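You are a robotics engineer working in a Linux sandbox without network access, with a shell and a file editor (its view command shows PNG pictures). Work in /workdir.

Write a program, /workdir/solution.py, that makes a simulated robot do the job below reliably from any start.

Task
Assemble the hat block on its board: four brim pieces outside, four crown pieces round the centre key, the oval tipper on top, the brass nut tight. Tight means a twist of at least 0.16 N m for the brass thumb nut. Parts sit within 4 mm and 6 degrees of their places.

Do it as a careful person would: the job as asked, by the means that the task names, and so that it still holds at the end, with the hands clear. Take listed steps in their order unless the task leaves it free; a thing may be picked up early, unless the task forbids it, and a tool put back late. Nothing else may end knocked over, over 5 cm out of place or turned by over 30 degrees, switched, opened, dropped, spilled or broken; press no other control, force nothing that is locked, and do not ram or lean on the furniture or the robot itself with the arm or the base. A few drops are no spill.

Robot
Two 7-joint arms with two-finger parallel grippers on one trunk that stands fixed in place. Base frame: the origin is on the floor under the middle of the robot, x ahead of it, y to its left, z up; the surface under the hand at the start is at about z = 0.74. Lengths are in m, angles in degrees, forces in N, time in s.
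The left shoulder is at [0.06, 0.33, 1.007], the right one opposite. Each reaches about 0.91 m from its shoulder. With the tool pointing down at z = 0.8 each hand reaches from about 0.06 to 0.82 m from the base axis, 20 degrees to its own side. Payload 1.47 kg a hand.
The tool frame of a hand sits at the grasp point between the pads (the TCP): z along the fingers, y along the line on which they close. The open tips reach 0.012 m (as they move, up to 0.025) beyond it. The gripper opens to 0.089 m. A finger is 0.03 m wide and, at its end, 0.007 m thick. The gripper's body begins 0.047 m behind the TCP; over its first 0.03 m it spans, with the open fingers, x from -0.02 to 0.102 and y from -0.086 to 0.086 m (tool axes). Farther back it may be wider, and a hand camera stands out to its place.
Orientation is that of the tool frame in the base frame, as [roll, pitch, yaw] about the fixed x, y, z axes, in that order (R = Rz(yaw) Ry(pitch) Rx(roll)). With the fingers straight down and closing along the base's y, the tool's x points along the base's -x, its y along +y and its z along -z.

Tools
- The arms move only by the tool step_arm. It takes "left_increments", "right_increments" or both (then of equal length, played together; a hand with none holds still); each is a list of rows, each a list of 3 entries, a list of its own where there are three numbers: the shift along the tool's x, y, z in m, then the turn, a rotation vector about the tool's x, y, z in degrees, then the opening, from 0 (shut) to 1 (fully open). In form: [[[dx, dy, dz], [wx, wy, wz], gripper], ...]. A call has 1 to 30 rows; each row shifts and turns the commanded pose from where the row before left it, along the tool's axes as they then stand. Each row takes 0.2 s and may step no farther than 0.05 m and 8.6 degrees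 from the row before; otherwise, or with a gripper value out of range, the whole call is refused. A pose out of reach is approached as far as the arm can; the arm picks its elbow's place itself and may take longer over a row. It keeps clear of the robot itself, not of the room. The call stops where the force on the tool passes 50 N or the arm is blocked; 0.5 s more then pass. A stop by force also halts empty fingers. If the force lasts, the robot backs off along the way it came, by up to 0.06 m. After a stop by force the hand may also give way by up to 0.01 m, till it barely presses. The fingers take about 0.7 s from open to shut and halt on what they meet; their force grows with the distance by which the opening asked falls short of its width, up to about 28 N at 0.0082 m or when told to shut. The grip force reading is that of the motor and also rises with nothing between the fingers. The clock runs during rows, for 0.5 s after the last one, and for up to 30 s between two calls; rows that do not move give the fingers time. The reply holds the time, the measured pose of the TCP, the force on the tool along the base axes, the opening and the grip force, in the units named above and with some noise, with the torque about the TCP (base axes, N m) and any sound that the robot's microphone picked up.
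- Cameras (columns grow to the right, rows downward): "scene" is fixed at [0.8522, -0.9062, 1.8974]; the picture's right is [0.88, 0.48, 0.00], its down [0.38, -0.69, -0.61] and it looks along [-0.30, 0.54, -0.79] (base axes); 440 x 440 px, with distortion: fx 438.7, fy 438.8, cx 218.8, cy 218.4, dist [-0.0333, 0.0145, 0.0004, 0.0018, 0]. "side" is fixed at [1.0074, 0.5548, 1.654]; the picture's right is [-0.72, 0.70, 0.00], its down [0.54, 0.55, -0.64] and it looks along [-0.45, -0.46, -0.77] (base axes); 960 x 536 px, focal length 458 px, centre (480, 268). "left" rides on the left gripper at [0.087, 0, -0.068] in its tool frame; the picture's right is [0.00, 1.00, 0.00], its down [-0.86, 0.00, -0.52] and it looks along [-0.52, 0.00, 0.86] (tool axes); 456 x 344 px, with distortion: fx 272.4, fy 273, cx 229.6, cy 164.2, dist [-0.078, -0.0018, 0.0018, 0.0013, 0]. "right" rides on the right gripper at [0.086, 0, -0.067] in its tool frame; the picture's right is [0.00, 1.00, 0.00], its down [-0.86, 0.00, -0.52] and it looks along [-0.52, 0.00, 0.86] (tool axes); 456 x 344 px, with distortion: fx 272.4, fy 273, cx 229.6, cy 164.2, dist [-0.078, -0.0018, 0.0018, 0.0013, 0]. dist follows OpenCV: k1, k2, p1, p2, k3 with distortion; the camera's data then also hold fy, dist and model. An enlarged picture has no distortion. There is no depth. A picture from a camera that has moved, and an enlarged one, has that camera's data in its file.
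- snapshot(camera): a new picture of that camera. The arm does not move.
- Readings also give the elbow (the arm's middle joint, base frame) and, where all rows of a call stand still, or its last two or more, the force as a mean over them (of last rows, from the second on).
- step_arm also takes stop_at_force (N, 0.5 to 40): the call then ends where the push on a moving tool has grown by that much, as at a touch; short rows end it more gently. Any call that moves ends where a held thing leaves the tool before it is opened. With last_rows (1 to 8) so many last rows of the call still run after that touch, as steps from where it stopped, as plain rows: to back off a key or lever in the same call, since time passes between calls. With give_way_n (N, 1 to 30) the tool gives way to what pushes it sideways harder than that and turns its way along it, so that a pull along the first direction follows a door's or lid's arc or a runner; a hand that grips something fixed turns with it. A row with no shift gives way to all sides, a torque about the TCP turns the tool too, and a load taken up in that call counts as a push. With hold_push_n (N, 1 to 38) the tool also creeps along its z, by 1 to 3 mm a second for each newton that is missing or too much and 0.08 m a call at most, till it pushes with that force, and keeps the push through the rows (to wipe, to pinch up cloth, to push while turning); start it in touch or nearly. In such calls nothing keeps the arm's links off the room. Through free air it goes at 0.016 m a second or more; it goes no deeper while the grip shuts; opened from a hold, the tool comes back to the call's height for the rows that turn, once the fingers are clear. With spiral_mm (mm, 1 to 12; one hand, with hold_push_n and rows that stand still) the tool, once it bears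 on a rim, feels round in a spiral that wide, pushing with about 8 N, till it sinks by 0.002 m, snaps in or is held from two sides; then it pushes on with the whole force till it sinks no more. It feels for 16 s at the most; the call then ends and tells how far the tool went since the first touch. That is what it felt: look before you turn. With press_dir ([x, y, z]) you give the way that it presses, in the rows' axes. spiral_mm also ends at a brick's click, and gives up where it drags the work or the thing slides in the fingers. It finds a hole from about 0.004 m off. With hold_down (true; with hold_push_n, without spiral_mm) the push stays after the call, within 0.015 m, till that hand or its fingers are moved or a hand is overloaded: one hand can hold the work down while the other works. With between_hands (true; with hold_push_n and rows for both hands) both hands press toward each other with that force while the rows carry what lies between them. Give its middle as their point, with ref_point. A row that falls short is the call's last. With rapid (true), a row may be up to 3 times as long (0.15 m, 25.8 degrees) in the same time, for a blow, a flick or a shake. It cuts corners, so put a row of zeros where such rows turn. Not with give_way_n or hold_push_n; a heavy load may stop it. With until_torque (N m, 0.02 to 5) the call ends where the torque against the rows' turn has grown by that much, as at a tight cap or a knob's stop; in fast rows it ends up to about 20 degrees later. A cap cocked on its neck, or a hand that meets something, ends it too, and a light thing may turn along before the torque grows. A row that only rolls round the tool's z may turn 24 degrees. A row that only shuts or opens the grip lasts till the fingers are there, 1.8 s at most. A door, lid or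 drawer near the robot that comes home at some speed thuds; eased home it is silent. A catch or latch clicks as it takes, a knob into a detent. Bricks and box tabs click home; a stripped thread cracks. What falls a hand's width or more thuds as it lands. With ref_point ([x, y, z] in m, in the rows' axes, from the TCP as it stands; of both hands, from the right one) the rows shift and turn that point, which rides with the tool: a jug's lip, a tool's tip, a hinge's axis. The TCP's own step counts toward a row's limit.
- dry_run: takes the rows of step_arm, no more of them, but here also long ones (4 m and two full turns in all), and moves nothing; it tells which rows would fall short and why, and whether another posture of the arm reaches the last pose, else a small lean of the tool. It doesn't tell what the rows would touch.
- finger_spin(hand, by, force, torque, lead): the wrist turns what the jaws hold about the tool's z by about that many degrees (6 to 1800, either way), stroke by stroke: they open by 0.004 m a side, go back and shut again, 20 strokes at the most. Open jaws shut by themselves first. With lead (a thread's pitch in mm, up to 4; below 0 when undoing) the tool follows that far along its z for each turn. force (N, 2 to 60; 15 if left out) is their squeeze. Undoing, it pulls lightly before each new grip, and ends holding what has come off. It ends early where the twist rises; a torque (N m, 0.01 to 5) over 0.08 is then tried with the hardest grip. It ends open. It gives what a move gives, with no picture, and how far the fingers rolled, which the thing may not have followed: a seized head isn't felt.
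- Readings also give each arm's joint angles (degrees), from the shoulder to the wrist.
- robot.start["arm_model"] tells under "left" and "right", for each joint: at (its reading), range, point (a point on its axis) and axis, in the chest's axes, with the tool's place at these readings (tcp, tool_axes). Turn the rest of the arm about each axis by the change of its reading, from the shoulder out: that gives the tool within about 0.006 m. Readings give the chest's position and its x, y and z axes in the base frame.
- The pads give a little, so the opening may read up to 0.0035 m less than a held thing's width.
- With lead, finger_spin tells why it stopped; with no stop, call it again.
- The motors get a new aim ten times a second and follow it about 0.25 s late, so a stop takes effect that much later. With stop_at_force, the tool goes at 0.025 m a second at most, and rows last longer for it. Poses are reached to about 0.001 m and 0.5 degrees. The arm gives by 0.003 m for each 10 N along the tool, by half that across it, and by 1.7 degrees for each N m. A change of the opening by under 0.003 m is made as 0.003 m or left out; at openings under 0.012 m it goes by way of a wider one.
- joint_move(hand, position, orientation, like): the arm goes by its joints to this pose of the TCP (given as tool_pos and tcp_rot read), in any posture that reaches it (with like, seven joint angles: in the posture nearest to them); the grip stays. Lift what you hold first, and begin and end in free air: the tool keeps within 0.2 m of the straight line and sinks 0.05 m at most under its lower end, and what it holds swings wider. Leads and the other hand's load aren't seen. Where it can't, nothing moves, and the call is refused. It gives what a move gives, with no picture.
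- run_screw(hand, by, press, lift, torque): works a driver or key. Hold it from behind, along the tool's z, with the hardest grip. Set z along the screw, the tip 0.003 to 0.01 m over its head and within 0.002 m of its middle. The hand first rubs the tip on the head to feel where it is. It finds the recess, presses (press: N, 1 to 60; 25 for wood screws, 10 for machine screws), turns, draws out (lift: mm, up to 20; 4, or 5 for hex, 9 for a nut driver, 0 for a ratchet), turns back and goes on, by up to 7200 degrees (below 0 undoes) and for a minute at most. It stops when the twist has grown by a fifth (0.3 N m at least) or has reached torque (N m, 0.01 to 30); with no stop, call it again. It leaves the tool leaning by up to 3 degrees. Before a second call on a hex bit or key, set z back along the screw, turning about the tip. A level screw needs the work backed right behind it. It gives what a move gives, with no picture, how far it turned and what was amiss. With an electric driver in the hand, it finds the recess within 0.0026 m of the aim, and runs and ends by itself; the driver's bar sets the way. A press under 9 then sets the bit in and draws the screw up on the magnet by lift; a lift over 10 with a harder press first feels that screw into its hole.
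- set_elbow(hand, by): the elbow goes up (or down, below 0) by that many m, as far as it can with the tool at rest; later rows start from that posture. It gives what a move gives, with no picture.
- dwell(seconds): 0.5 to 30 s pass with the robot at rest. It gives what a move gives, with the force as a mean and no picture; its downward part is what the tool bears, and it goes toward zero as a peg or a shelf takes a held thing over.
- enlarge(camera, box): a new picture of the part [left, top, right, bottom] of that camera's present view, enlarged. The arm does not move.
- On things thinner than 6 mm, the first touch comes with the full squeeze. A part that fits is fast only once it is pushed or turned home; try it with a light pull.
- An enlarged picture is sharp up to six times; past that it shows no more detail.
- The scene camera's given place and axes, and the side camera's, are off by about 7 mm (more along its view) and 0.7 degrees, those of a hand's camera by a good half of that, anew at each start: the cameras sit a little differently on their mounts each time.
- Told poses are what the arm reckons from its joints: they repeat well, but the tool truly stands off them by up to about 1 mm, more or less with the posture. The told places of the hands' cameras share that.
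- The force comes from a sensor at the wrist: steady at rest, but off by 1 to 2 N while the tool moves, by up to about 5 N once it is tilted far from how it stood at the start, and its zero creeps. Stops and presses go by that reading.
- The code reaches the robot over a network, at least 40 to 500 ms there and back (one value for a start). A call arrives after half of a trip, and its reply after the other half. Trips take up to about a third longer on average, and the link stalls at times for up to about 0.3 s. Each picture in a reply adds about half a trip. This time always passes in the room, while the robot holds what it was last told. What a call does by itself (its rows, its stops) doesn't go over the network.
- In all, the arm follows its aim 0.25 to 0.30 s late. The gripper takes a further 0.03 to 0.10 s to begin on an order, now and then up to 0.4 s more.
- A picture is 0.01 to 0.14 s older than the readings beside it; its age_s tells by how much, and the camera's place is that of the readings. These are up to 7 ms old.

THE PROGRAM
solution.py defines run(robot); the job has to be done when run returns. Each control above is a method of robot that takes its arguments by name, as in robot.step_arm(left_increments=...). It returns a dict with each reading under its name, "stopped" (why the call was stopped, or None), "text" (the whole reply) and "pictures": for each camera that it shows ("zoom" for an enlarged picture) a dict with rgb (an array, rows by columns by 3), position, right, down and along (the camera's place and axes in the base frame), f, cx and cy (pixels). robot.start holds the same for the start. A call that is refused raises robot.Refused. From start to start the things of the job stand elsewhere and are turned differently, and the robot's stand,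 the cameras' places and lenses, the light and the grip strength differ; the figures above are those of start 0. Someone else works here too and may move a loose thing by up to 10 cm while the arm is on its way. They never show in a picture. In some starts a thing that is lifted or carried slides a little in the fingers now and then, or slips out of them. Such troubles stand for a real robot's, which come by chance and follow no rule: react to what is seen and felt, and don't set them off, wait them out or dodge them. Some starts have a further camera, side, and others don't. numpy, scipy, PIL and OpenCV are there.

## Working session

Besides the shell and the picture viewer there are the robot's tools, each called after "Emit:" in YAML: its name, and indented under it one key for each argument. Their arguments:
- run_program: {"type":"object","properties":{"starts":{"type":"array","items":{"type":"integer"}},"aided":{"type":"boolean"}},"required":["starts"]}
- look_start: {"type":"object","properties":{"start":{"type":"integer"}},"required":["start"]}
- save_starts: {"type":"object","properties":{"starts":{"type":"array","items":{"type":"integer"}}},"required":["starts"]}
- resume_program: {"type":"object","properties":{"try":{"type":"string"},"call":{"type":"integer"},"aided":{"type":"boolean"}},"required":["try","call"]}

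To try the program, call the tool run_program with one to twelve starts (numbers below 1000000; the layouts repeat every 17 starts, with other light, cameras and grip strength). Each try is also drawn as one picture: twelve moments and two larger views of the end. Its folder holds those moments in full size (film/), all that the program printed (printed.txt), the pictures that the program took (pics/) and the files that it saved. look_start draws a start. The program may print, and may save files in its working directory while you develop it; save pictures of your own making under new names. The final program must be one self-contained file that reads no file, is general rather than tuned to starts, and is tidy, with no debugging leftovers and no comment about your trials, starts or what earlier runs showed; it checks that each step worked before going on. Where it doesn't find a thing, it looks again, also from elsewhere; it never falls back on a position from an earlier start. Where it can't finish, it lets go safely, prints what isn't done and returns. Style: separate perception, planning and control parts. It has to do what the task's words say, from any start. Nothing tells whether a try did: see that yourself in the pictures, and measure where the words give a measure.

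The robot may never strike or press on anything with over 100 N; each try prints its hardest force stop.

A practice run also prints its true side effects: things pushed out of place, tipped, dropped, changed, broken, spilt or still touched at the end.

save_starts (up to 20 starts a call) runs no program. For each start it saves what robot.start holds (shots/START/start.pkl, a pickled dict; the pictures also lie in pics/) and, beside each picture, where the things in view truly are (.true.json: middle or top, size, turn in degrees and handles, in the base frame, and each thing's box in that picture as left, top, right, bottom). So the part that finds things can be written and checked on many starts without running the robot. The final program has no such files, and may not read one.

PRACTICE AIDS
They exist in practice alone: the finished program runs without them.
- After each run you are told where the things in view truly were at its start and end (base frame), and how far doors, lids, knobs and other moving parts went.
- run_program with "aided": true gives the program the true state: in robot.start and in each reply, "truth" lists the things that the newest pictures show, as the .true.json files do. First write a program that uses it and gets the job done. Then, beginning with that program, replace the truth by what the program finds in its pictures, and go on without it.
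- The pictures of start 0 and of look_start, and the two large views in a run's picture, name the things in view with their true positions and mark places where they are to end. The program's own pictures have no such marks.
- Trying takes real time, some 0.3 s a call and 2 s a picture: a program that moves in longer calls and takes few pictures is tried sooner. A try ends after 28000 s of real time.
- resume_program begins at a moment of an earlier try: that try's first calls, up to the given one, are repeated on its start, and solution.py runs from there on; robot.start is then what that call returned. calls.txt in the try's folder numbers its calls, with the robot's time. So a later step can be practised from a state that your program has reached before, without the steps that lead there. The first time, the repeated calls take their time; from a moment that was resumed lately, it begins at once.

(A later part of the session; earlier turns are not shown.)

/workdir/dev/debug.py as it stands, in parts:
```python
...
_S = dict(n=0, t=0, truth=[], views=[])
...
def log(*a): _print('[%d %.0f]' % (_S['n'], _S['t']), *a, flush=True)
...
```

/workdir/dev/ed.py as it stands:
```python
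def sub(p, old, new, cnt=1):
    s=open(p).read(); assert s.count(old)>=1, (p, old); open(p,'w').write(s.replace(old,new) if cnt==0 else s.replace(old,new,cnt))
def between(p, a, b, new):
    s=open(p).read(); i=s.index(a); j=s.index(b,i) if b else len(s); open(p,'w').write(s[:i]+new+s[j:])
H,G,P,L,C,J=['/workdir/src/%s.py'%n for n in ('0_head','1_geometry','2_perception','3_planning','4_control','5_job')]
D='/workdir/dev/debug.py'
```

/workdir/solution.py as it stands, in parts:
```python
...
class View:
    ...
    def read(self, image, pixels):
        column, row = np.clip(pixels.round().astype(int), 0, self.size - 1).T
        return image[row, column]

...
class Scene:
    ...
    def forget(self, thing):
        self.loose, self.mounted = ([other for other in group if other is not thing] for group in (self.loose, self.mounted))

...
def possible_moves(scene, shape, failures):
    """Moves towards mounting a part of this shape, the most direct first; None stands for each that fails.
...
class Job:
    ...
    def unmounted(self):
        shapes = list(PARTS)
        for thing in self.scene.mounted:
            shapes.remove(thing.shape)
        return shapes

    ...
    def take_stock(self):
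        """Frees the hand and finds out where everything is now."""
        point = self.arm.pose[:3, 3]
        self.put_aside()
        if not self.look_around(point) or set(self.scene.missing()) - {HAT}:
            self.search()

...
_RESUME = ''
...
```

```bash
cd /workdir && cat src/5_job.py; cat dev/debug.py; cat dev/build.sh; cat dev/show.sh
```

```text
# ======================================================================================
# The job
# ======================================================================================

class Job:
    """Finds the parts and mounts them one by one, looking again whenever something is amiss."""

    PATIENCE = 16
    NUDGES = np.array([(0, 0, 0), (0, 0, 0), (0.8, 0, 0), (-0.8, 0, 0), (0, 0.8, 0), (0, -0.8, 0)]) * MM

    def __init__(self, robot):
        self.rig, self.scene = Rig(robot), Scene()
        self.arm, self.grip = self.rig.arms["right"], None
        self.failures = Counter()
        self.rounds = 0
        self.tight = False

    def work(self):
        """Goes on step by step until the nut is tight, taking stock anew after each trouble."""
        self.get_bearings()
        attempts, troubled, checked = Counter(), False, False
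        while not self.tight:
            attempts[len(self.scene.mounted)] += 1
            if attempts[len(self.scene.mounted)] > self.PATIENCE:
                raise Impasse("the work does not get any further")
            try:
                if troubled:
                    self.take_stock()
                if troubled or not checked:
                    self.inspect()
                troubled, checked = False, True
                self.advance()
            except Trouble as trouble:
                troubled = True
                print(f"Looking again, because {trouble}.")

    def advance(self):
        """Makes one move towards the finished hat block."""
        shapes = self.unmounted()
        if not shapes:
            self.tighten()
            return
        move = self.plan(shapes[0])
        self.arm = self.rig.arms[move.hand]
        self.failures[move.means] += 1
        if isinstance(move, Stroke):
            self.nudge(move)
            return
        self.take(move)
        if move.seating:
            self.seat(move.goal)
            self.failures.clear()
        else:
            self.put_down(move.goal)

    def unmounted(self):
        shapes = list(PARTS)
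        for thing in self.scene.mounted:
            shapes.remove(thing.shape)
        return shapes

    def finish(self):
        """Leaves the hands empty and clear of the work, and says what is not done."""
        steps = [self.put_aside] * 3 + [partial(self.rig.park, arm) for arm in self.rig.arms.values()]
        for step in steps:
            try:
                step()
            except Trouble as trouble:
                print(f"While clearing away, {trouble}.")
        for shape in self.unmounted():
            print(f"Not done: a {shape.name} is not on the board.")
        print("The hat block is assembled and its nut is tight." if self.tight else "Not done: the nut is not tight.")

    # Looking

    def survey(self):
        views = [view for hand in HANDS for view in self.rig.tour(hand, survey_views(hand, self.rounds))]
        self.rounds += 1
        return views

    def get_bearings(self):
        """Calibrates the hands' cameras on the things on the table and finds those things."""
        views = self.survey()
        for arm in self.rig.arms.values():
            arm.camera.tint = table_tint([view for view in views if view.camera is arm.camera])
        calibrate(views, guess_things(views, [LONG_BRIM, LONG_CROWN, SHORT_BRIM] * 2), (12, 9, 6, 4, 3, 2))
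        self.scene.update(views)
        calibrate(views, self.scene.things, (3, 2, 1.5, 1))
        if set(self.scene.missing()) - {HAT}:
            self.search()

    def look_around(self, point):
        """Looks at the table round a point from three sides. Returns whether the board's place is known."""
        arm = self.arm
        return self.scene.update(self.rig.tour(arm.hand, views_around(arm.hand, point, bool(arm.load))), arm.held())

    def search(self):
        """Looks over the whole table, each time from other places, until the board and the next part are found."""
        scene = self.scene
        for _ in range(3):
            board_known = scene.update(self.survey())
            for hint in scene.hints[:2]:
                if set(scene.missing()) - {HAT}:
                    self.arm = self.rig.arms[nearest_hand(hint)]
                    self.look_around(hint)
            missing = Counter(scene.missing())
            lacking = [shape for shape in self.unmounted()[:1] if missing[shape] == self.unmounted().count(shape)]
            if board_known and not lacking:
                return
        raise Impasse(f"the {lacking[0].name if board_known else BOARD.name} was not found")

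    def take_stock(self):
        """Frees the hand and finds out where everything is now."""
        point = self.arm.pose[:3, 3]
        self.put_aside()
        if not self.look_around(point) or set(self.scene.missing()) - {HAT}:
            self.search()

    def inspect(self, newest=None):
        """Checks from above that the board is where it was and that the parts on it are in their places.

        After a part was put in, it and its like may have shifted; after a trouble, any part may have.
        """
        scene = self.scene
        self.arm.travel(overview(self.arm.hand, scene))
        views = self.arm.look(scene.board.corners, tiles=2)
        shaken = [thing for thing in scene.mounted if thing is newest
                  or newest and {thing.shape, newest.shape} == {LONG_BRIM, SHORT_BRIM}]
        if not scene.measure_assembly(views, turn=0.3 if newest else 1 if scene.mounted else 3, shaken=shaken):
            raise Trouble("the board is not where it was")
        locked = scene.on_board(TIPPER)
        for thing in scene.mounted:
            if locked and thing.shape not in (TIPPER, NUT):
                continue
            sure = sureness(views, thing, scene.things)
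            if sure is not None and sure < 0.7 and thing.shape not in ON_SPINDLE:
                sure = scene.measure_part(views, thing)
            if sure is not None and sure < (0.2 if thing.shape in ON_SPINDLE and thing is not newest else 0.35):
                scene.forget(thing)
                raise Trouble(f"the {thing.shape.name} is not seen in its seat")
            if not (scene.sits_well(thing) if thing is newest else scene.sits_well(thing, 3.8 * MM, 5 * DEG)):
                scene.forget(thing)
                scene.loose.append(thing)
                print(f"The {thing.shape.name} does not sit well.")

    def plan(self, shape):
        if not any(thing.shape is shape for thing in self.scene.loose):
            self.search()
        move = next(filter(None, possible_moves(self.scene, shape, self.failures)), None)
        if not move:
            self.failures.clear()
            self.scene.loose = [thing for thing in self.scene.loose if thing.shape is not shape and thing.standing]
            raise Trouble(f"no way was found to take the {shape.name}")
        return move

    def look_closely(self, thing, spread=2.0, needed=False):
        """Measures a part from where the hand stands, and forgets it if it is no longer there."""
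        sure = self.scene.measure_part(self.arm.look(), thing, spread)
        if needed if sure is None else sure < LOOSE_SURE:
            self.scene.forget(thing)
            raise Trouble(f"the {thing.shape.name} is not where it was")

    def go_over(self, pose):
        self.arm.travel(pose)
        self.arm.glide(([pose] + rise(self.arm.hand, pose))[-1])

    # Handling

    def take(self, move):
        """Looks at the part from close by, grips it and lifts it."""
        arm, thing, grip = self.arm, move.thing, move.grip
        way_out, self.grip = grip.way_out(thing), grip
        self.go_over(shifted(thing.pose @ grip.pose, way_out))
        self.look_closely(thing)
        arm.set_gap(move.opening)
        arm.descend(shifted(thing.pose @ grip.pose, way_out))
        self.look_closely(thing, spread=0.4, needed=True)
        arm.creep(shifted(thing.pose @ grip.pose, way_out - 0.012 * unit(way_out)))
        arm.creep(thing.pose @ grip.pose)
        arm.set_gap(0)
        self.scene.forget(thing)
        if abs(arm.gap + 1.5 * MM - grip.width) > 5 * MM:
            arm.set_gap(move.opening)
            raise Trouble(f"the fingers did not close on the {thing.shape.name} as they should")
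        arm.load = Thing(thing.shape, inverse(arm.pose) @ thing.pose)
        arm.glide(shifted(arm.aim, 0.02 * UP))

    def nudge(self, stroke):
        """Tips a fallen part up or drags it, and looks how it lies then."""
        arm, thing, planned = self.arm, stroke.thing, stroke.thing.pose
        self.go_over(stroke.legs[0][1][0])
        self.look_closely(thing)
        arm.set_gap(Stroke.GAP)
        self.scene.forget(thing)
        arm.stroke([(push, [thing.pose @ inverse(planned) @ pose for pose in poses]) for push, poses in stroke.legs])
        self.take_stock()
        self.inspect()

    def check_load(self, views):
        """Measures how the part lies in the fingers. Returns whether it was made out there."""
        held, = self.arm.held()
        if measure_held(views, held, self.arm.pose, self.scene.things) < 0.35:
            return False
        self.arm.load.pose = inverse(self.arm.pose) @ held.pose
        return True

    def present_grip(self):
        return Grip(inverse(self.arm.load.pose), self.grip.width)

    def aim(self, goal):
        """Measures the part and the board from where the hand stands. Returns the seat, or None if the board has gone."""
        arm, shape = self.arm, self.arm.load.shape
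        views = arm.look(np.r_[Thing(shape, goal).corners, arm.held()[0].corners])
        if not self.check_load(views):
            raise Trouble(f"the {shape.name} is not seen in the fingers")
        if not self.scene.measure_assembly(views, arm.held()):
            return None
        seat = self.nearest_seat(goal)
        if not can_seat(arm.hand, shape, self.present_grip(), seat, self.scene, margin=-1.5 * MM):
            raise Trouble(f"the {shape.name} has to be gripped anew")
        if shape is TIPPER:
            key = self.scene.on_board(KEY).pose
            seat = flat_pose(*key[:2, 3], seat[2, 3], yaw_of(seat) + wrap(2 * (yaw_of(key) - yaw_of(seat))) / 2)
        return seat

    def nearest_seat(self, goal):
        return min(self.scene.free_seats(self.arm.load.shape), key=lambda seat: sum(pose_gap(seat, goal)))

    def hover(self, goal):
        """Carries the part to just above its seat, following the board if that was moved. Returns the seat."""
        arm, shape = self.arm, self.arm.load.shape
        for _ in range(4):
            try:
                for go in (arm.travel, arm.descend):
                    go(way_in(shape, goal)[0] @ inverse(arm.load.pose))
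                    seat = self.aim(goal)
                    if seat is None:
                        goal = self.follow_board(goal)
                        break
                    goal = seat
                else:
                    return goal
            except Touch:
                print(f"The {shape.name} touched something on its way down; lifting it again.")
        raise Trouble(f"the {shape.name} could not be brought over its seat")

    def follow_board(self, goal):
        """Finds the board anew with a part in the hand. Returns where that seat is now."""
        arm, scene = self.arm, self.scene
        print("The board is not where it was.")
        if not self.look_around(scene.board.middle) or not arm.load:
            raise Trouble("the board is not where it was")
        scene.measure_assembly(arm.look(scene.board.corners, tiles=2), arm.held(), turn=3)
        return self.nearest_seat(goal)

    def seat(self, goal):
        """Lowers the part in the hand into its seat, trying a little to each side if it does not go in."""
        arm, shape = self.arm, self.arm.load.shape
        goal = self.hover(goal)
        for nudge in self.NUDGES:
            top, *way = way_in(shape, goal @ make_pose(nudge))
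            ready = shifted(top, -2 * MM * UP) @ inverse(arm.load.pose)
            arm.creep(ready)
            arm.square_up(ready)
            self.lower(way)
            self.check_load(arm.look())
            held, = arm.held()
            heights = held.corners[:, 2] - Thing(shape, way[-1]).corners[:, 2]
            if heights.mean() < 2.5 * MM and heights.max() < 5 * MM:
                place = (goal if shape in ON_SPINDLE else held.pose)[:2, 3]
                self.leave_seated(Thing(shape, flat_pose(*place, way[-1][2, 3] if shape is NUT else goal[2, 3],
                                                         yaw_of(held.pose))))
                return
            print(f"The {shape.name} did not go in; trying again.")
            arm.glide(arm.toward(top))
            goal = self.aim(goal)
            if goal is None:
                raise Trouble("the board is not where it was")
        raise Trouble(f"the {shape.name} would not go into its seat")

    def lower(self, way):
        """Follows the way in until the part is down. Where it is held up, it feels round for the opening.

        A part that fits closely round another is first pressed harder, in case it only rubs.
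        """
        arm, found = self.arm, np.zeros(3)

        def above(pose):
            return arm.held()[0].pose[2, 3] > pose[2, 3] + 1.8 * MM

        for pose in [*way[:-1], shifted(way[-1], -3 * MM * UP)]:
            pose = shifted(pose, found)
            if arm.toward(pose)[2, 3] > arm.pose[2, 3] + 2 * MM or not arm.feel(arm.toward(pose), 1.5 * MM, 4):
                continue
            if not above(way[-1]):
                return
            if arm.load.shape in (KEY, TIPPER):
                arm.feel(arm.toward(pose), 1.2 * MM, 9)
            if above(pose) and above(way[-1]):
                if not arm.wiggle():
                    return
                found += (arm.held()[0].pose - pose)[:3, 3] * (1, 1, 0)

    def leave_seated(self, thing):
        """Lets go of a part in its seat and checks it. The nut is given its first turn instead."""
        self.scene.mounted.append(thing)
        if thing.shape is NUT:
            self.arm.spin(360)
            return
        self.withdraw(thing, RELEASE_SPARE)
        self.inspect(thing)

    def withdraw(self, thing, spare):
        """Opens the fingers a little and draws them off the part."""
        way_out = self.present_grip().way_out(thing)
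        self.arm.let_go(spare)
        self.arm.creep(shifted(self.arm.aim, way_out))

    def put_down(self, place):
        """Sets the part in the hand down on the table."""
        arm, thing = self.arm, Thing(self.arm.load.shape, place)
        arm.travel(shifted(place @ inverse(arm.load.pose), 0.02 * UP))
        self.check_load(arm.look())
        tool = place @ inverse(arm.load.pose)
        arm.descend(shifted(tool, 0.05 * UP))
        if not arm.feel(shifted(tool, 0.01 * UP)):
            arm.feel(shifted(tool, -0.02 * UP), 1.5 * MM, 4)
        self.scene.add([thing])
        self.withdraw(thing, 6 * MM)

    def put_aside(self):
        """Puts down what a trouble has left in the hand, if possible where it can be taken anew."""
        arm, scene = self.arm, self.scene
        if arm.load:
            arm.ascend()
            self.check_load(arm.look())
            (held,), grip = arm.held(), self.present_grip()
            handy = (handy_place(scene, arm.hand, grip, stance) for stance in stances(held))
            possible = (place for stance in stances(held) for place in places_to_put(scene, arm.hand, grip, stance))
            roomy = (shifted(resting(held.shape, held.pose), (*spot, 0)) for size in (held.shape.radius, 0.03, 0)
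                     for spot in free_places(scene, size, held.middle))
            self.put_down(next(place for place in itertools.chain(handy, possible, roomy) if place is not None))

    def nut_height(self):
        """Measures how far the nut still has to go down the spindle."""
        nut = self.scene.on_board(NUT)
        height = self.scene.measure_nut(self.arm.look(nut.corners))
        if height is None:
            self.scene.forget(nut)
            raise Trouble("the nut is not on the spindle")
        return height

    def reach_for_nut(self):
        """Sets the open jaws round the nut on the spindle."""
        arm, nut = self.arm, self.scene.on_board(NUT)
        near = np.linalg.norm(arm.pose[:3, 3] - nut.middle) < 0.04
        position = nut.pose[:3, 3] + grips_for(NUT, False)[0].pose[2, 3] * UP
        tool = tool_pose(position, split_turn(arm.pose)[0] if near else heading_of(arm.hand, position))
        if not near:
            arm.travel(tool)
            arm.set_gap(NUT_GAP)
            arm.descend(tool)
        elif pose_gap(arm.pose, tool)[0] > MM:
            arm.creep(tool)

    def tighten(self):
        """Runs the nut down until it is tight, measuring after each spell of turning how far it has come."""
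        arm = self.arm
        self.reach_for_nut()
        for _ in range(6):
            height = self.nut_height()
            self.reach_for_nut()
            if arm.spin(int(np.clip(360 * height / (THREAD_LEAD * MM) + 700, 700, 1300))):
                break
        else:
            raise Trouble("the nut does not get tight")
        if self.nut_height() > 2.5 * MM:
            arm.spin(-720)
            raise Trouble("the nut bound before it was down")
        arm.creep(shifted(arm.aim, 0.04 * UP))
        self.inspect()
        self.tight = True


def run(robot):
    job = Job(robot)
    try:
        job.work()
    except Impasse as impasse:
        print(f"Giving up, because {impasse}.")
    finally:
        job.finish()


# ---- dev wrapper ----
import pickle, time, traceback, os
from PIL import Image
_S = dict(n=0, t=0, truth=[], views=[])
_NAMES={'block board':BOARD,'long brim piece':LONG_BRIM,'short brim piece':SHORT_BRIM,'short crown piece':SHORT_CROWN,'long crown piece':LONG_CROWN,'centre key block':KEY,'oval tipper':TIPPER,'brass thumb nut':NUT}
_print = print
def log(*a): _print('[%d %.0f]' % (_S['n'], _S['t']), *a, flush=True)
print = lambda *a: log('SAY', *a)
def _six(P): return '(%s|%s)' % (' '.join('%.1f' % v for v in P[:3, 3] * 1e3), ' '.join('%.1f' % v for v in turn_between(np.eye(4), P) / DEG))
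def _diff(A, B): return '(%s|%s)' % (' '.join('%.1f' % v for v in (A - B)[:3, 3] * 1e3), ' '.join('%.1f' % v for v in turn_between(B, A) / DEG))
def _overlay(v, things, others, sc=2):
    im = cv2.resize(v.rgb, None, fx=sc, fy=sc, interpolation=cv2.INTER_CUBIC)
    for c in contours_of([v], things, others, 1 * MM):
        for u, s in zip(c.pixels, c.support()):
            cv2.circle(im, tuple(np.round(((u + .5) * sc - .5) * 8).astype(int)), 7, (0, 255, 255) if s > .4 else (255, 0, 0), -1, cv2.LINE_AA, 3)
    return im
def _save(tag, views, things, others):
    if len(views) > 2: return
    Image.fromarray(np.hstack([cv2.resize(_overlay(v, things, others), (912, 688)) for v in views])).save('o%03d_%s.jpg' % (_S['n'], tag), quality=85)
def _true_rel():
    T = [t for t in _S['truth'] if t['name'] in _NAMES]
    b = [t for t in T if t['name'] == 'block board']
    if not b: return ''
    b = b[0]; B = flat_pose(*b['centre'][:2], .74, b['yaw'] * DEG); out = []
    for t in T:
        s = _NAMES[t['name']]; c = apply(inverse(B), np.array(t['centre']))
        if s is BOARD or np.hypot(*c[:2]) > .16: continue
        k = min((0, 1), key=lambda k: np.linalg.norm(c * [1 - 2 * k, 1 - 2 * k, 1] - s.seat - s.middle))
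        d = (c * [1 - 2 * k, 1 - 2 * k, 1] - s.seat - s.middle) * 1e3
        out.append('%s(%.1f %.1f %.1f|%.0f t%s)' % (''.join(w[0] for w in s.name.split()), *d, (t['yaw'] - b['yaw'] + 90) % 180 - 90, t.get('tilt')))
    return 'TRUE board %s %s ' % (b['centre'][:2], b['yaw']) + ' '.join(out)
class _Robot:
    def __init__(s, r): s.r = r; s.start = r.start; s.Refused = r.Refused
    def __getattr__(s, name):
        f = getattr(s.r, name)
        def g(**k):
            _S['n'] += 1
            rep = f(**k)
            _S['t'] = rep.get('time', _S['t'])
            if name in ('step_arm', 'joint_move', 'finger_spin'):
                h = k.get('hand') or [x for x in HANDS if x + '_increments' in k][0]
                M = make_pose(rep[h + '_tool_pos'], Rotation.from_euler('xyz', rep[h + '_tcp_rot'], degrees=True).as_rotvec())
                C = _S.get('cmd' + h, M)
                if name == 'joint_move': C = make_pose(k['position'], Rotation.from_euler('xyz', k['orientation'], degrees=True).as_rotvec())
                elif name == 'step_arm' and not rep['stopped']:
                    for r in k[h + '_increments']: C = C @ make_pose(r[0], np.array(r[1]) * DEG)
                else: C = M
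                _S['cmd' + h] = C; _S['e'] = _diff(M, C)
            if rep.get('truth'): _S['truth'] = rep['truth']
            if rep.get('stopped'): log('  stopped', name, rep['stopped'][:150])
            if name == 'finger_spin' or 'spiral_mm' in k: log('  spin', [l for l in rep['text'].split('\n') if not l.startswith(('left', 'right', 'chest', 'time')) or l.startswith(h + '_f') or l.startswith(h + '_t') or l.startswith(h + '_w')], rep['stopped'])
            elif 'sound' in rep.get('text', '') or 'heard' in rep.get('text', ''): log('  sound', [l for l in rep['text'].split('\n') if 'sound' in l or 'heard' in l])
            return rep
        return g
def _wrap(owner, name, after):
    f = owner[name] if isinstance(owner, dict) else getattr(owner, name)
    def g(*a, **k):
        t0 = time.process_time(); r = f(*a, **k); _S['cpu'] = time.process_time() - t0; after(r, *a, **k); return r
    if isinstance(owner, dict): owner[name] = g
    else: setattr(owner, name, g)
Arm.force = property(lambda s: np.array(s.rig.readings[s.hand + '_wrist_force']))
def _move(m):
    if isinstance(m, Stroke): return 'STROKE %s %s %s at %s slant %.0f to %s' % (m.thing.shape.name, *m.means, m.thing.middle.round(3), slant_of(m.legs[0][1][0]) / DEG, m.legs[-1][1][-1][:3, 3].round(3))
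    y, t = split_turn(m.grip.pose); return '%s %s at %s c%.1f p%.0f r%.0f g(%.0f,%.0f) o%.0f %s' % (m.thing.shape.name, m.hand, m.thing.middle[:2].round(3), m.grip.cost, t[1] / DEG, t[0] / DEG, *(m.grip.pose[:2, 3] * 1e3), m.opening * 1e3, 'seat%s' % m.goal[:2, 3].round(2) if m.seating else 'FETCH%s lean %.0f->%.0f' % (m.goal[:2, 3].round(2), lean_of(m.thing.pose) / DEG, lean_of(m.goal) / DEG))
def _plan(r, job, shape): _S['grip'] = r.grip.pose if isinstance(r, Move) else None; log('PLAN', _move(r), 'cpu %.1f' % _S['cpu'])
_SH = {s.name: s for s in (BOARD, HAT, *PARTS)}
def _dump(job):
    sc = job.scene; pk = lambda L: [(t.shape.name, t.pose) for t in L]
    pickle.dump(dict(board=sc.board and sc.board.pose, mounted=pk(sc.mounted), loose=pk(sc.loose), by=pk(sc.bystanders), haunts=sc.haunts, cams={h: (a.camera.offset, a.camera.tint) for h, a in job.rig.arms.items()}), open('state%04d.pkl' % _S['n'], 'wb'))
def _restore(job):
    d = pickle.load(open(_RESUME, 'rb')); sc = job.scene; un = lambda L: [Thing(_SH[n], p) for n, p in L]
    sc.board = Thing(BOARD, d['board']); sc.mounted, sc.loose, sc.bystanders, sc.haunts = un(d['mounted']), un(d['loose']), un(d['by']), d['haunts']
    for h, a in job.rig.arms.items(): a.camera.offset, a.camera.tint = d['cams'][h]
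    _S['n'] = int(_RESUME[-8:-4]); job.rounds = 1
_plan0 = Job.plan
def _plan1(job, *a): _dump(job); return _plan0(job, *a)
Job.plan = _plan1
if _RESUME: Job.get_bearings = _restore
_wrap(Job, 'plan', _plan)
_wrap(Arm, 'square_up', lambda r, arm, target: log('  square', _diff(arm.pose, target)))
_wrap(Arm, 'feel', lambda r, arm, target, *a, **k: log('  feel', 'TOUCH' if r else '', _diff(arm.pose, target), 'e', _S['e'], arm.force, arm.rig.readings[arm.hand + '_joint angles'] if r else ''))
_wrap(Arm, 'set_gap', lambda r, arm, gap: log('  gap %.1f -> %.1f' % (gap * 1e3, arm.gap * 1e3), 'e', _S['e'], arm.force))
def _look(r, arm, *a, **k):
    _S['last'] = r
    _S['views'].append((_S['n'], arm.hand, arm.pose, arm.gap, arm.load and arm.load.pose, arm.camera.offset, arm.camera.tint, [dict(rgb=v.rgb, told=v.told, focal=v.focal, centre=v.centre, lens=v.lens) for v in r], _S['truth'], [(t.shape.name, t.pose, t in _S['job'].scene.mounted) for t in _S['job'].scene.things], arm.load and arm.load.shape.name))
_wrap(Arm, 'look', _look)
def _held(r, views, held, tool, others):
    log('  held %.2f' % r, _six(inverse(tool) @ held.pose @ _S['grip']), 'cpu %.1f' % _S['cpu']); _S['held'] = held
    _save('held', views, [held], [held, *others])
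_wrap(globals(), 'measure_held', _held)
def _asm(r, sc, views, held=(), **k):
    B = sc.board.pose
    log('  asm', r, '%.2f' % (sc.assembly_sureness(views, held) or 0), (B[:3, 3] * 1e3).round(1), '%.2f' % (yaw_of(B) / DEG), ' '.join(_six(inverse(min(sc.seats(t.shape), key=lambda s: sum(pose_gap(s, t.pose)))) @ t.pose).replace(' 0.0|0.0 0.0', '|').replace('-0.0', '0.0') for t in sc.mounted[-3:]), 'cpu %.1f' % _S['cpu'])
    _save('asm', views, [*sc.assembly, *held], [*sc.things, *held])
_wrap(Scene, 'measure_assembly', _asm)
def _loose(r, sc, views, thing, *a, **k):
    if len(views) <= 2:
        log('  loose', r and '%.2f' % r, (thing.middle * 1e3).round(1), '%.1f' % (yaw_of(thing.pose) / DEG)); _save('loose', views, [thing], sc.things)
_wrap(Scene, 'measure_part', _loose)
_wrap(globals(), 'find_anyhow', lambda r, tr, shape, g: log('FALLEN', shape.name, '%.2f' % r[0], r[1] and (r[1].middle.round(3), r[1].pose[2, :3].round(2), '%.0f' % (r[1].raised * 1e3)), 'spots', np.round(tr.spots, 2).tolist(), len(g), 'TRUTH', [(t['centre'], t.get('tilt')) for t in _S['truth'] if _NAMES.get(t['name']) is shape], 'cpu %.1f' % _S['cpu']))
_wrap(Scene, 'update', lambda r, sc, views, *a: log('UPDATE', r, len(views), 'missing', [s.name for s in sc.missing(*a)], 'cpu %.1f' % _S['cpu']))
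_wrap(Job, 'inspect', lambda r, job, *a: log('INSP', ' '.join('%.2f' % (sureness(_S['last'], t, job.scene.things) or -1) for t in job.scene.mounted), _true_rel()))
_wrap(Scene, 'measure_nut', lambda r, sc, views: (log('  nut', r and '%.1f' % (r * 1e3), '%.2f' % (sureness(views, sc.on_board(NUT), sc.things) or -1), _true_rel().split('tn')[-1]), _save('nut', views, sc.assembly, sc.things)))
def _say(*a):
    log('SAY', *a)
    if not a[0].startswith('Not done'): log('  TRUTH', ' '.join('%s%s y%s t%s' % (''.join(w[0] for w in t['name'].split()), t['centre'], t.get('yaw'), t.get('tilt')) for t in _S['truth'] if t['name'] in _NAMES and t.get('tilt')))
print = _say
_wrap(Job, 'get_bearings', lambda r, job: log('CAL', *[_six(a.camera.offset) for a in job.rig.arms.values()]))
_wrap(Arm, 'wiggle', lambda r, arm: log('  WIGGLE', r, arm.force))
_init = Job.__init__
def _new(self, robot): _S['job'] = self; _init(self, robot)
Job.__init__ = _new
_run = run
def run(robot):
    try: _run(_Robot(robot))
    except Exception: _print(traceback.format_exc())
    finally: pickle.dump(_S['views'], open('views.pkl', 'wb'))
    log('END', _true_rel())
    _print(' ' * 2600)
#!/bin/sh
# build.sh [debug [state.pkl]]: concatenates src/ into solution.py
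cd /workdir; cat src/*.py > solution.py
[ "$1" = debug ] && { echo "_RESUME = '$2'" >> solution.py; cat dev/debug.py >> solution.py; }
python3 -c "import solution" && rm -rf __pycache__
#!/bin/sh
# show.sh DIR FROM TO : the log between two calls
awk -F'[[ ]' -v a=${2:-0} -v b=${3:-99999} '($2>=a && $2<=b) || !/^\[/' runs/$1*/printed.txt | grep -v '^ *$' | grep -v 'force on the tool changed' | sed 's/ cpu [0-9.]*$//; s/ e ([^)]*)//; s/-0\.0\b/0/g; s/\b0\.0\b/0/g' | cut -c1-${W:-200}
```

```bash
cd /workdir && python3 - <<'E'
exec(open('/workdir/dev/ed.py').read())
sub(D, "    _S['n'] = int(_RESUME[-8:-4]); job.rounds = 1\n", """    _S['n'] = int(_RESUME[-8:-4]); job.rounds = 1
    if _STOCK:
        move = next(filter(None, possible_moves(sc, job.unmounted()[0], Counter())))
        sc.forget(move.thing); job.arm = job.rig.arms[_STOCK]; _S['grip'] = move.grip.pose; job.grip = move.grip
        try: job.take_stock()
        except Trouble as t: log('TROUBLE in stock', t)
""")
E
cat > dev/build.sh <<'E'
#!/bin/sh
# build.sh [debug [state.pkl [hand]]]: concatenates src/ into solution.py
cd /workdir; cat src/*.py > solution.py
[ "$1" = debug ] && { echo "_RESUME, _STOCK = '$2', '$3'" >> solution.py; cat dev/debug.py >> solution.py; }
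python3 -c "import solution" && rm -rf __pycache__
E
ls runs | tail -15; for r in 023_start5 023_start13 023_start16 021_start7 021_start14; do echo == $r; grep -E "PLAN|SAY|left the" runs/$r/printed.txt | tail -12 | cut -c1-170; done
```

```text
022_start12
022_start14
022_start15
022_start3
023_start0
023_start1
023_start10
023_start11
023_start13
023_start15
023_start16
023_start2
023_start5
023_start8
024_start13
== 023_start5
[281 450] PLAN long crown piece right at [ 0.614 -0.33 ] c0.3 p0 r0 g(-14,3) o75 seat[0.47 0.1 ] cpu 0.3
[322 510] PLAN long crown piece right at [ 0.618 -0.174] c0.3 p0 r0 g(14,3) o75 seat[0.48 0.2 ] cpu 0.1
[339 545] SAY The long crown piece touched something on its way down; lifting it again.
[360 576] SAY Looking again, because the hand touched something on its way.
[378 590] PLAN centre key right at [ 0.387 -0.34 ] c0.0 p0 r0 g(0,-0) o44 seat[0.47 0.15] cpu 0.3
[392 615]   stopped step_arm stopped in row 18 (right hand): the held thing left the tool; the commanded pose is now the measured one
[392 615] SAY Looking again, because the part left the fingers.
[533 824] SAY Giving up, because the centre key was not found.
[534 830] SAY Not done: a centre key is not on the board.
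[534 830] SAY Not done: a tipper is not on the board.
[534 830] SAY Not done: a thumb nut is not on the board.
[534 830] SAY Not done: the nut is not tight.
== 023_start13
[352 646] PLAN long crown piece right at [ 0.745 -0.376] c0.3 p0 r0 g(-14,3) o75 seat[ 0.4  -0.02] cpu 0.1
[365 674]   stopped step_arm stopped in row 6 (right hand): the held thing left the tool; the commanded pose is now the measured one
[365 674] SAY Looking again, because the part left the fingers.
[382 693] PLAN long crown piece right at [ 0.705 -0.365] c0.3 p0 r0 g(14,3) o75 seat[ 0.4  -0.02] cpu 0.1
[396 726]   stopped step_arm stopped in row 13 (right hand): the held thing left the tool; the commanded pose is now the measured one
[396 726] SAY Looking again, because the part left the fingers.
[537 971] SAY Giving up, because the long crown piece was not found.
[538 980] SAY Not done: a long crown piece is not on the board.
[538 980] SAY Not done: a centre key is not on the board.
[538 980] SAY Not done: a tipper is not on the board.
[538 980] SAY Not done: a thumb nut is not on the board.
[538 980] SAY Not done: the nut is not tight.
== 023_start16
[237 419] PLAN short crown piece right at [ 0.414 -0.136] c0.0 p0 r0 g(-4,-0) o77 seat[0.44 0.03] cpu 0.3
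[278 486] PLAN short crown piece right at [ 0.386 -0.239] c0.0 p0 r0 g(-4,0) o77 seat[0.45 0.15] cpu 0.1
[291 511]   stopped step_arm stopped in row 8 (right hand): the held thing left the tool; the commanded pose is now the measured one
[291 511] SAY Looking again, because the part left the fingers.
[432 749] SAY Giving up, because the short crown piece was not found.
[433 758] SAY Not done: a short crown piece is not on the board.
[433 758] SAY Not done: a long crown piece is not on the board.
[433 758] SAY Not done: a long crown piece is not on the board.
[433 758] SAY Not done: a centre key is not on the board.
[433 758] SAY Not done: a tipper is not on the board.
[433 758] SAY Not done: a thumb nut is not on the board.
[433 758] SAY Not done: the nut is not tight.
== 021_start7
[449 748] SAY Looking again, because the part left the fingers.
[462 764] PLAN long crown piece right at [ 0.503 -0.229] c0.3 p0 r0 g(14,3) o75 seat[0.49 0.05] cpu 0.1
[491 813] SAY The long crown piece did not go in; trying again.
[500 824] SAY The long crown piece did not go in; trying again.
[517 845] PLAN centre key right at [ 0.484 -0.429] c0.0 p0 r0 g(0,-0) o44 seat[0.44 0.05] cpu 0.3
[531 867]   stopped step_arm stopped in row 6 (right hand): the held thing left the tool; the commanded pose is now the measured one
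[531 867] SAY Looking again, because the part left the fingers.
[672 1076] SAY Giving up, because the centre key was not found.
[673 1083] SAY Not done: a centre key is not on the board.
[673 1083] SAY Not done: a tipper is not on the board.
[673 1083] SAY Not done: a thumb nut is not on the board.
[673 1083] SAY Not done: the nut is not tight.
== 021_start14
[240 409] SAY Giving up, because the long brim piece was not found.
[241 416] SAY Not done: a long brim piece is not on the board.
[241 416] SAY Not done: a short brim piece is not on the board.
[241 416] SAY Not done: a short brim piece is not on the board.
[241 416] SAY Not done: a short crown piece is not on the board.
[241 416] SAY Not done: a short crown piece is not on the board.
[241 416] SAY Not done: a long crown piece is not on the board.
[241 416] SAY Not done: a long crown piece is not on the board.
[241 416] SAY Not done: a centre key is not on the board.
[241 416] SAY Not done: a tipper is not on the board.
[241 416] SAY Not done: a thumb nut is not on the board.
[241 416] SAY Not done: the nut is not tight.
```

```bash
cd /workdir && sed -n '388,396p' runs/023_start5/calls.txt | cut -c1-150; dev/build.sh debug /workdir/runs/023_start5/state0378.pkl right; ls runs/023_start5/*.pkl
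```

```text
388 606.0 s step_arm
389 607.0 s step_arm
390 608.2 s step_arm
391 610.6 s step_arm
392 614.6 s step_arm
393 616.2 s step_arm
394 617.4 s joint_move
395 617.5 s snapshot
396 618.5 s step_arm
runs/023_start5/state0051.pkl
runs/023_start5/state0086.pkl
runs/023_start5/state0124.pkl
runs/023_start5/state0160.pkl
runs/023_start5/state0202.pkl
runs/023_start5/state0242.pkl
runs/023_start5/state0281.pkl
runs/023_start5/state0322.pkl
runs/023_start5/state0378.pkl
runs/023_start5/views.pkl
```

Emit:
resume_program:
  try: "023_start5"
  call: 392
  aided: true

```text
start 5: the program ran to its end; ended at 1506 s after 451 calls; force stops 0; side effects: none; picture: runs/025_start5/film.png
truly, at the start (base frame, m): block board middle [0.476, 0.145, 0.817], turned -3.0 degrees; long brim piece middle [0.358, 0.454, 0.751], turned -88.0 degrees; long brim piece middle [0.492, 0.469, 0.751], turned -102.0 degrees; short brim piece middle [0.695, 0.345, 0.751], turned 90.0 degrees; short brim piece middle [0.804, 0.545, 0.751], turned 5.0 degrees; short crown piece middle [0.44, -0.073, 0.79], turned -109.0 degrees; short crown piece middle [0.466, -0.169, 0.79], turned -29.0 degrees; long crown piece middle [0.619, -0.177, 0.79], turned -28.0 degrees; long crown piece middle [0.614, -0.333, 0.79], turned 151.0 degrees; centre key block middle [0.388, -0.342, 0.798], turned 158.0 degrees; oval tipper middle [0.316, -0.101, 0.75], turned -95.0 degrees; brass thumb nut middle [0.403, -0.263, 0.75], turned -170.0 degrees; blocked hat middle [0.81, 0.15, 0.792], turned -90.0 degrees
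truly, at the end (base frame, m): block board middle [0.476, 0.145, 0.817], turned -3.0 degrees; long brim piece middle [0.482, 0.238, 0.771], turned -3.0 degrees; long brim piece middle [0.47, 0.053, 0.771], turned 177.0 degrees; short brim piece middle [0.595, 0.139, 0.771], turned -3.0 degrees; short brim piece middle [0.356, 0.151, 0.771], turned 177.0 degrees; short crown piece middle [0.411, 0.148, 0.81], turned 177.0 degrees; short crown piece middle [0.54, 0.142, 0.81], turned -3.0 degrees; long crown piece middle [0.479, 0.2, 0.81], turned -3.0 degrees; long crown piece middle [0.473, 0.091, 0.81], turned 177.0 degrees; centre key block middle [0.476, 0.146, 0.818], turned -3.0 degrees; oval tipper middle [0.476, 0.146, 0.87], turned 177.0 degrees; brass thumb nut middle [0.476, 0.145, 0.891], turned 153.0 degrees
```

```bash
cd /workdir; W=230 dev/show.sh 025_start5 | grep -E "SAY|PLAN|FALLEN|TOUCH|WIGGLE|INSP|UPDATE|TRUTH|Traceback|sound|TROUBLE|END|stopped" | head -80
```

```text
[393 632] FALLEN centre key 0.88 (array([ 0.592, -0.059,  0.77 ]), array([ 1., -0.,  0.]), '-0') spots [[0.59, -0.06, 0.78], [0.9, -0.49, 0.76]] 2 TRUTH [([0.593, -0.061, 0.77], 90)]
[393 632] UPDATE True 5 missing []
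[400 643] INSP 0.92 0.92 0.89 0.92 0.84 0.88 0.92 0.97 TRUE board [0.476, 0.145] -3.0 lbp(1.1 0.7 -0.8|0 t0) lbp(1.2 -0.3 -0.8|0 t0) sbp(0.6 0.2 -0.8|0 t0) sbp(1.6 0.3 -0.8|0 t0) scp(1.3 0.4 -0.3|0 t0) scp(0.3 0.4 -0.3|0 t0) lcp(0
[400 643] PLAN STROKE centre key left tipping at [ 0.592 -0.059  0.77 ] slant 0 to [ 0.485 -0.158  0.799]
[409 664]   feel TOUCH (0.5 -0.5 12.9|0 0 0.2) [ 0.3 -0.2  1.1] [39.5, 44.2, 3.4, 76.6, -2.7, 59.3, -94.0]
[428 689] FALLEN centre key 0.91 (array([ 0.594, -0.054,  0.771]), array([-1.,  0., -0.]), '0') spots [[0.59, -0.06, 0.78]] 2 TRUTH [([0.595, -0.055, 0.77], 90)]
[428 689] UPDATE True 5 missing []
[435 701] INSP 0.94 0.93 0.93 0.90 0.86 0.89 0.88 0.98 TRUE board [0.476, 0.145] -3.0 lbp(1.1 0.7 -0.8|0 t0) lbp(1.2 -0.3 -0.8|0 t0) sbp(0.6 0.2 -0.8|0 t0) sbp(1.6 0.3 -0.8|0 t0) scp(1.3 0.4 -0.3|0 t0) scp(0.3 0.4 -0.3|0 t0) lcp(0
[435 701] PLAN STROKE centre key right tipping at [ 0.594 -0.054  0.771] slant 0 to [ 0.487 -0.153  0.8  ]
[444 722]   feel TOUCH (0.2 0.1 12.5|-0.1 0.1 0) [ 0.7 -0.2  0.3] [24.1, 23.2, 1.6, 111.0, -1.0, 45.9, -16.9]
[463 751] FALLEN centre key 0.91 (array([ 0.593, -0.053,  0.77 ]), array([1., 0., 0.]), '-0') spots [[0.59, -0.06, 0.78]] 2 TRUTH [([0.594, -0.056, 0.77], 90)]
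[463 751] UPDATE True 5 missing []
[470 762] INSP 0.92 0.93 0.90 0.91 0.86 0.86 0.91 0.96 TRUE board [0.476, 0.145] -3.0 lbp(1.1 0.7 -0.8|0 t0) lbp(1.2 -0.3 -0.8|0 t0) sbp(0.6 0.2 -0.8|0 t0) sbp(1.6 0.3 -0.8|0 t0) scp(1.3 0.4 -0.3|0 t0) scp(0.3 0.4 -0.3|0 t0) lcp(0
[470 762] PLAN STROKE centre key left tipping at [ 0.593 -0.053  0.77 ] slant 0 to [ 0.486 -0.153  0.799]
[479 786]   feel TOUCH (1.0 0.1 12.5|0.1 0.1 -0.1) [ 0.6 -0.4  1.2] [39.2, 43.7, 3.0, 77.5, -2.4, 59.0, -94.8]
[498 811] FALLEN centre key 0.88 (array([ 0.595, -0.053,  0.771]), array([-1.,  0., -0.]), '1') spots [[0.59, -0.06, 0.78]] 2 TRUTH [([0.596, -0.054, 0.77], 90)]
[498 811] UPDATE True 5 missing []
[505 822] INSP 0.92 0.93 0.93 0.89 0.87 0.87 0.91 0.98 TRUE board [0.476, 0.145] -3.0 lbp(1.1 0.7 -0.8|0 t0) lbp(1.2 -0.3 -0.8|0 t0) sbp(0.6 0.2 -0.8|0 t0) sbp(1.6 0.3 -0.8|0 t0) scp(1.3 0.4 -0.3|0 t0) scp(0.3 0.4 -0.3|0 t0) lcp(0
[505 822] PLAN STROKE centre key right tipping at [ 0.595 -0.053  0.771] slant 0 to [ 0.485 -0.149  0.8  ]
[514 844]   feel TOUCH (-0.1 -0.2 12.2|-0.2 -0.3 -0.2) [ 1.1 -0.5  0. ] [23.9, 23.1, 2.1, 111.1, -1.5, 45.6, -14.7]
[533 872] FALLEN centre key 0.91 (array([ 0.592, -0.054,  0.77 ]), array([-1., -0.,  0.]), '-0') spots [[0.59, -0.06, 0.78]] 2 TRUTH [([0.594, -0.057, 0.77], 90)]
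[533 872] UPDATE True 5 missing []
[540 882] INSP 0.91 0.92 0.90 0.91 0.86 0.88 0.90 0.96 TRUE board [0.476, 0.145] -3.0 lbp(1.1 0.7 -0.8|0 t0) lbp(1.2 -0.3 -0.8|0 t0) sbp(0.6 0.2 -0.8|0 t0) sbp(1.6 0.3 -0.8|0 t0) scp(1.3 0.4 -0.3|0 t0) scp(0.3 0.4 -0.3|0 t0) lcp(0
[540 882] PLAN STROKE centre key left tipping at [ 0.592 -0.054  0.77 ] slant 0 to [ 0.483 -0.151  0.799]
[549 905]   feel TOUCH (0 -0.1 12.7|0.1 -0.4 0.2) [ 0.4 -0.3  0.5] [39.4, 42.7, 3.0, 79.2, -2.7, 58.0, -95.0]
[568 931] FALLEN centre key 0.87 (array([ 0.595, -0.052,  0.771]), array([ 1.,  0., -0.]), '1') spots [[0.59, -0.06, 0.78]] 2 TRUTH [([0.596, -0.053, 0.77], 90)]
[568 931] UPDATE True 5 missing []
[575 942] INSP 0.93 0.93 0.93 0.89 0.88 0.89 0.92 0.98 TRUE board [0.476, 0.145] -3.0 lbp(1.1 0.7 -0.8|0 t0) lbp(1.2 -0.3 -0.8|0 t0) sbp(0.6 0.2 -0.8|0 t0) sbp(1.6 0.3 -0.8|0 t0) scp(1.3 0.4 -0.3|0 t0) scp(0.3 0.4 -0.3|0 t0) lcp(0
[575 942] PLAN STROKE centre key right tipping at [ 0.595 -0.052  0.771] slant 0 to [ 0.486 -0.149  0.8  ]
[584 964]   feel TOUCH (0.4 -0.5 12.0|0.1 0.1 0.2) [ 0.6 -0.5  0.2] [24.1, 23.4, 1.7, 110.6, -0.8, 46.0, -15.4]
[603 992] FALLEN centre key 0.91 (array([ 0.59 , -0.055,  0.77 ]), array([1., 0., 0.]), '0') spots [[0.58, -0.06, 0.78]] 2 TRUTH [([0.591, -0.058, 0.77], 90)]
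[603 992] UPDATE True 5 missing []
[610 1002] INSP 0.91 0.92 0.91 0.90 0.85 0.90 0.92 0.95 TRUE board [0.476, 0.145] -3.0 lbp(1.1 0.7 -0.8|0 t0) lbp(1.2 -0.3 -0.8|0 t0) sbp(0.6 0.2 -0.8|0 t0) sbp(1.6 0.3 -0.8|0 t0) scp(1.3 0.4 -0.3|0 t0) scp(0.3 0.4 -0.3|0 t0) lcp(
[610 1002] PLAN centre key left at [ 0.59  -0.055] c1.9 p45 r-0 g(14,-0) o76 FETCH[0.34 0.33] lean 90->0
[615 1013] SAY Looking again, because the centre key is not where it was.
[615 1013]   TRUTH ckb[0.591, -0.058, 0.77] y41.0 t90
[630 1031] FALLEN centre key 0.88 (array([ 0.59 , -0.056,  0.771]), array([ 1., -0.,  0.]), '0') spots [[0.59, -0.06, 0.78]] 2 TRUTH [([0.591, -0.058, 0.77], 90)]
[630 1031] UPDATE True 5 missing []
[637 1041] INSP 0.93 0.93 0.93 0.89 0.88 0.89 0.91 0.98 TRUE board [0.476, 0.145] -3.0 lbp(1.1 0.7 -0.8|0 t0) lbp(1.2 -0.3 -0.8|0 t0) sbp(0.6 0.2 -0.8|0 t0) sbp(1.6 0.3 -0.8|0 t0) scp(1.3 0.4 -0.3|0 t0) scp(0.3 0.4 -0.3|0 t0) lcp(
[637 1041] PLAN centre key left at [ 0.59  -0.056] c1.9 p45 r-0 g(14,-0) o76 FETCH[0.34 0.33] lean 90->0
[659 1087]   feel TOUCH (0.4 -0.6 19.7|-0.1 -0.1 -0.3) [ 2.2 -1.2  3.3] [4.6, 7.6, 25.5, 150.3, -48.9, 62.2, 159.5]
[661 1093] PLAN centre key left at [0.34 0.33] c0.0 p0 r0 g(-0,0) o44 seat[0.47 0.15]
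[689 1136]   feel TOUCH (0.2 0.1 6.8|-0.2 -0.2 -0.1) [0.3 0.1 0.3] [-5.3, -5.5, 28.1, 115.7, 2.8, 68.7, 18.8]
[690 1138]   feel TOUCH (0.5 -0.3 5.7|0 0.1 -0.1) [ 0.6 -0.2 -1.2] [-5.2, -5.4, 28.0, 115.7, 2.8, 68.6, 18.9]
[692 1151]   WIGGLE True [ 0.8 -0.3 -1.2]
[705 1166] INSP 0.92 0.93 0.94 0.89 0.89 0.89 0.91 0.98 0.89 TRUE board [0.476, 0.145] -3.0 lbp(1.1 0.7 -0.8|0 t0) lbp(1.2 -0.3 -0.8|0 t0) sbp(0.6 0.2 -0.8|0 t0) sbp(1.6 0.3 -0.8|0 t0) scp(1.3 0.4 -0.3|0 t0) scp(0.3 0.4 -0.3|0 t0)
[705 1166] PLAN tipper right at [ 0.315 -0.099] c0.0 p0 r0 g(-0,0) o74 seat[0.47 0.15]
[729 1212]   feel TOUCH (0.1 0.3 2.9|0.1 0.2 0.1) [ 0.2 -0.4  0.9] [47.5, 35.9, 2.1, 80.2, -1.6, 63.7, 52.7]
[740 1222] INSP 0.91 0.91 0.89 0.91 0.82 0.87 0.93 0.92 -1.00 0.89 TRUE board [0.476, 0.145] -3.0 lbp(1.1 0.7 -0.8|0 t0) lbp(1.2 -0.3 -0.8|0 t0) sbp(0.6 0.2 -0.8|0 t0) sbp(1.6 0.3 -0.8|0 t0) scp(1.3 0.4 -0.3|0 t0) scp(0.3 0.4 -0.3
[740 1222] PLAN thumb nut right at [ 0.402 -0.262] c0.0 p0 r0 g(-0,0) o60 seat[0.47 0.15]
[754 1247]   stopped step_arm stopped in row 9 (right hand): the held thing left the tool; the commanded pose is now the measured one
[754 1247]   sound ['heard: thud']
[754 1247] SAY Looking again, because the part left the fingers.
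[754 1247]   TRUTH 
[769 1266] UPDATE True 5 missing []
[776 1271] INSP 0.91 0.91 0.90 0.91 0.81 0.85 0.93 0.95 -1.00 0.89 TRUE board [0.476, 0.145] -3.0 lbp(1.1 0.7 -0.8|0 t0) lbp(1.2 -0.3 -0.8|0 t0) sbp(0.6 0.2 -0.8|0 t0) sbp(1.6 0.3 -0.8|0 t0) scp(1.3 0.4 -0.3|0 t0) scp(0.3 0.4 -0.3
[776 1271] PLAN thumb nut right at [ 0.403 -0.259] c0.0 p0 r0 g(-0,0) o60 seat[0.47 0.15]
[800 1310]   feel TOUCH (-0.1 0.1 3.3|0 0.2 -0.1) [ 0.6  0.6 -1.2] [36.6, 35.6, 17.9, 77.1, -11.5, 69.4, 13.4]
[817 1493]   stopped finger_spin the twist at the wrist rose to the torque asked for
[828 1500] INSP 0.92 0.92 0.89 0.91 0.85 0.84 0.93 0.92 -1.00 0.90 0.92 TRUE board [0.476, 0.145] -3.0 lbp(1.1 0.7 -0.8|0 t0) lbp(1.2 -0.3 -0.8|0 t0) sbp(0.6 0.2 -0.8|0 t0) sbp(1.6 0.3 -0.8|0 t0) scp(1.3 0.4 -0.3|0 t0) scp(0.3 0.4
[829 1506] SAY The hat block is assembled and its nut is tight.
[829 1506]   TRUTH 
[829 1506] END TRUE board [0.476, 0.145] -3.0 lbp(1.1 0.7 -0.8|0 t0) lbp(1.2 -0.3 -0.8|0 t0) sbp(0.6 0.2 -0.8|0 t0) sbp(1.6 0.3 -0.8|0 t0) scp(1.3 0.4 -0.3|0 t0) scp(0.3 0.4 -0.3|0 t0) lcp(0.1 0.8 -0.3|0 t0) lcp(0.2 -0.2 -0.3|0 t0
```

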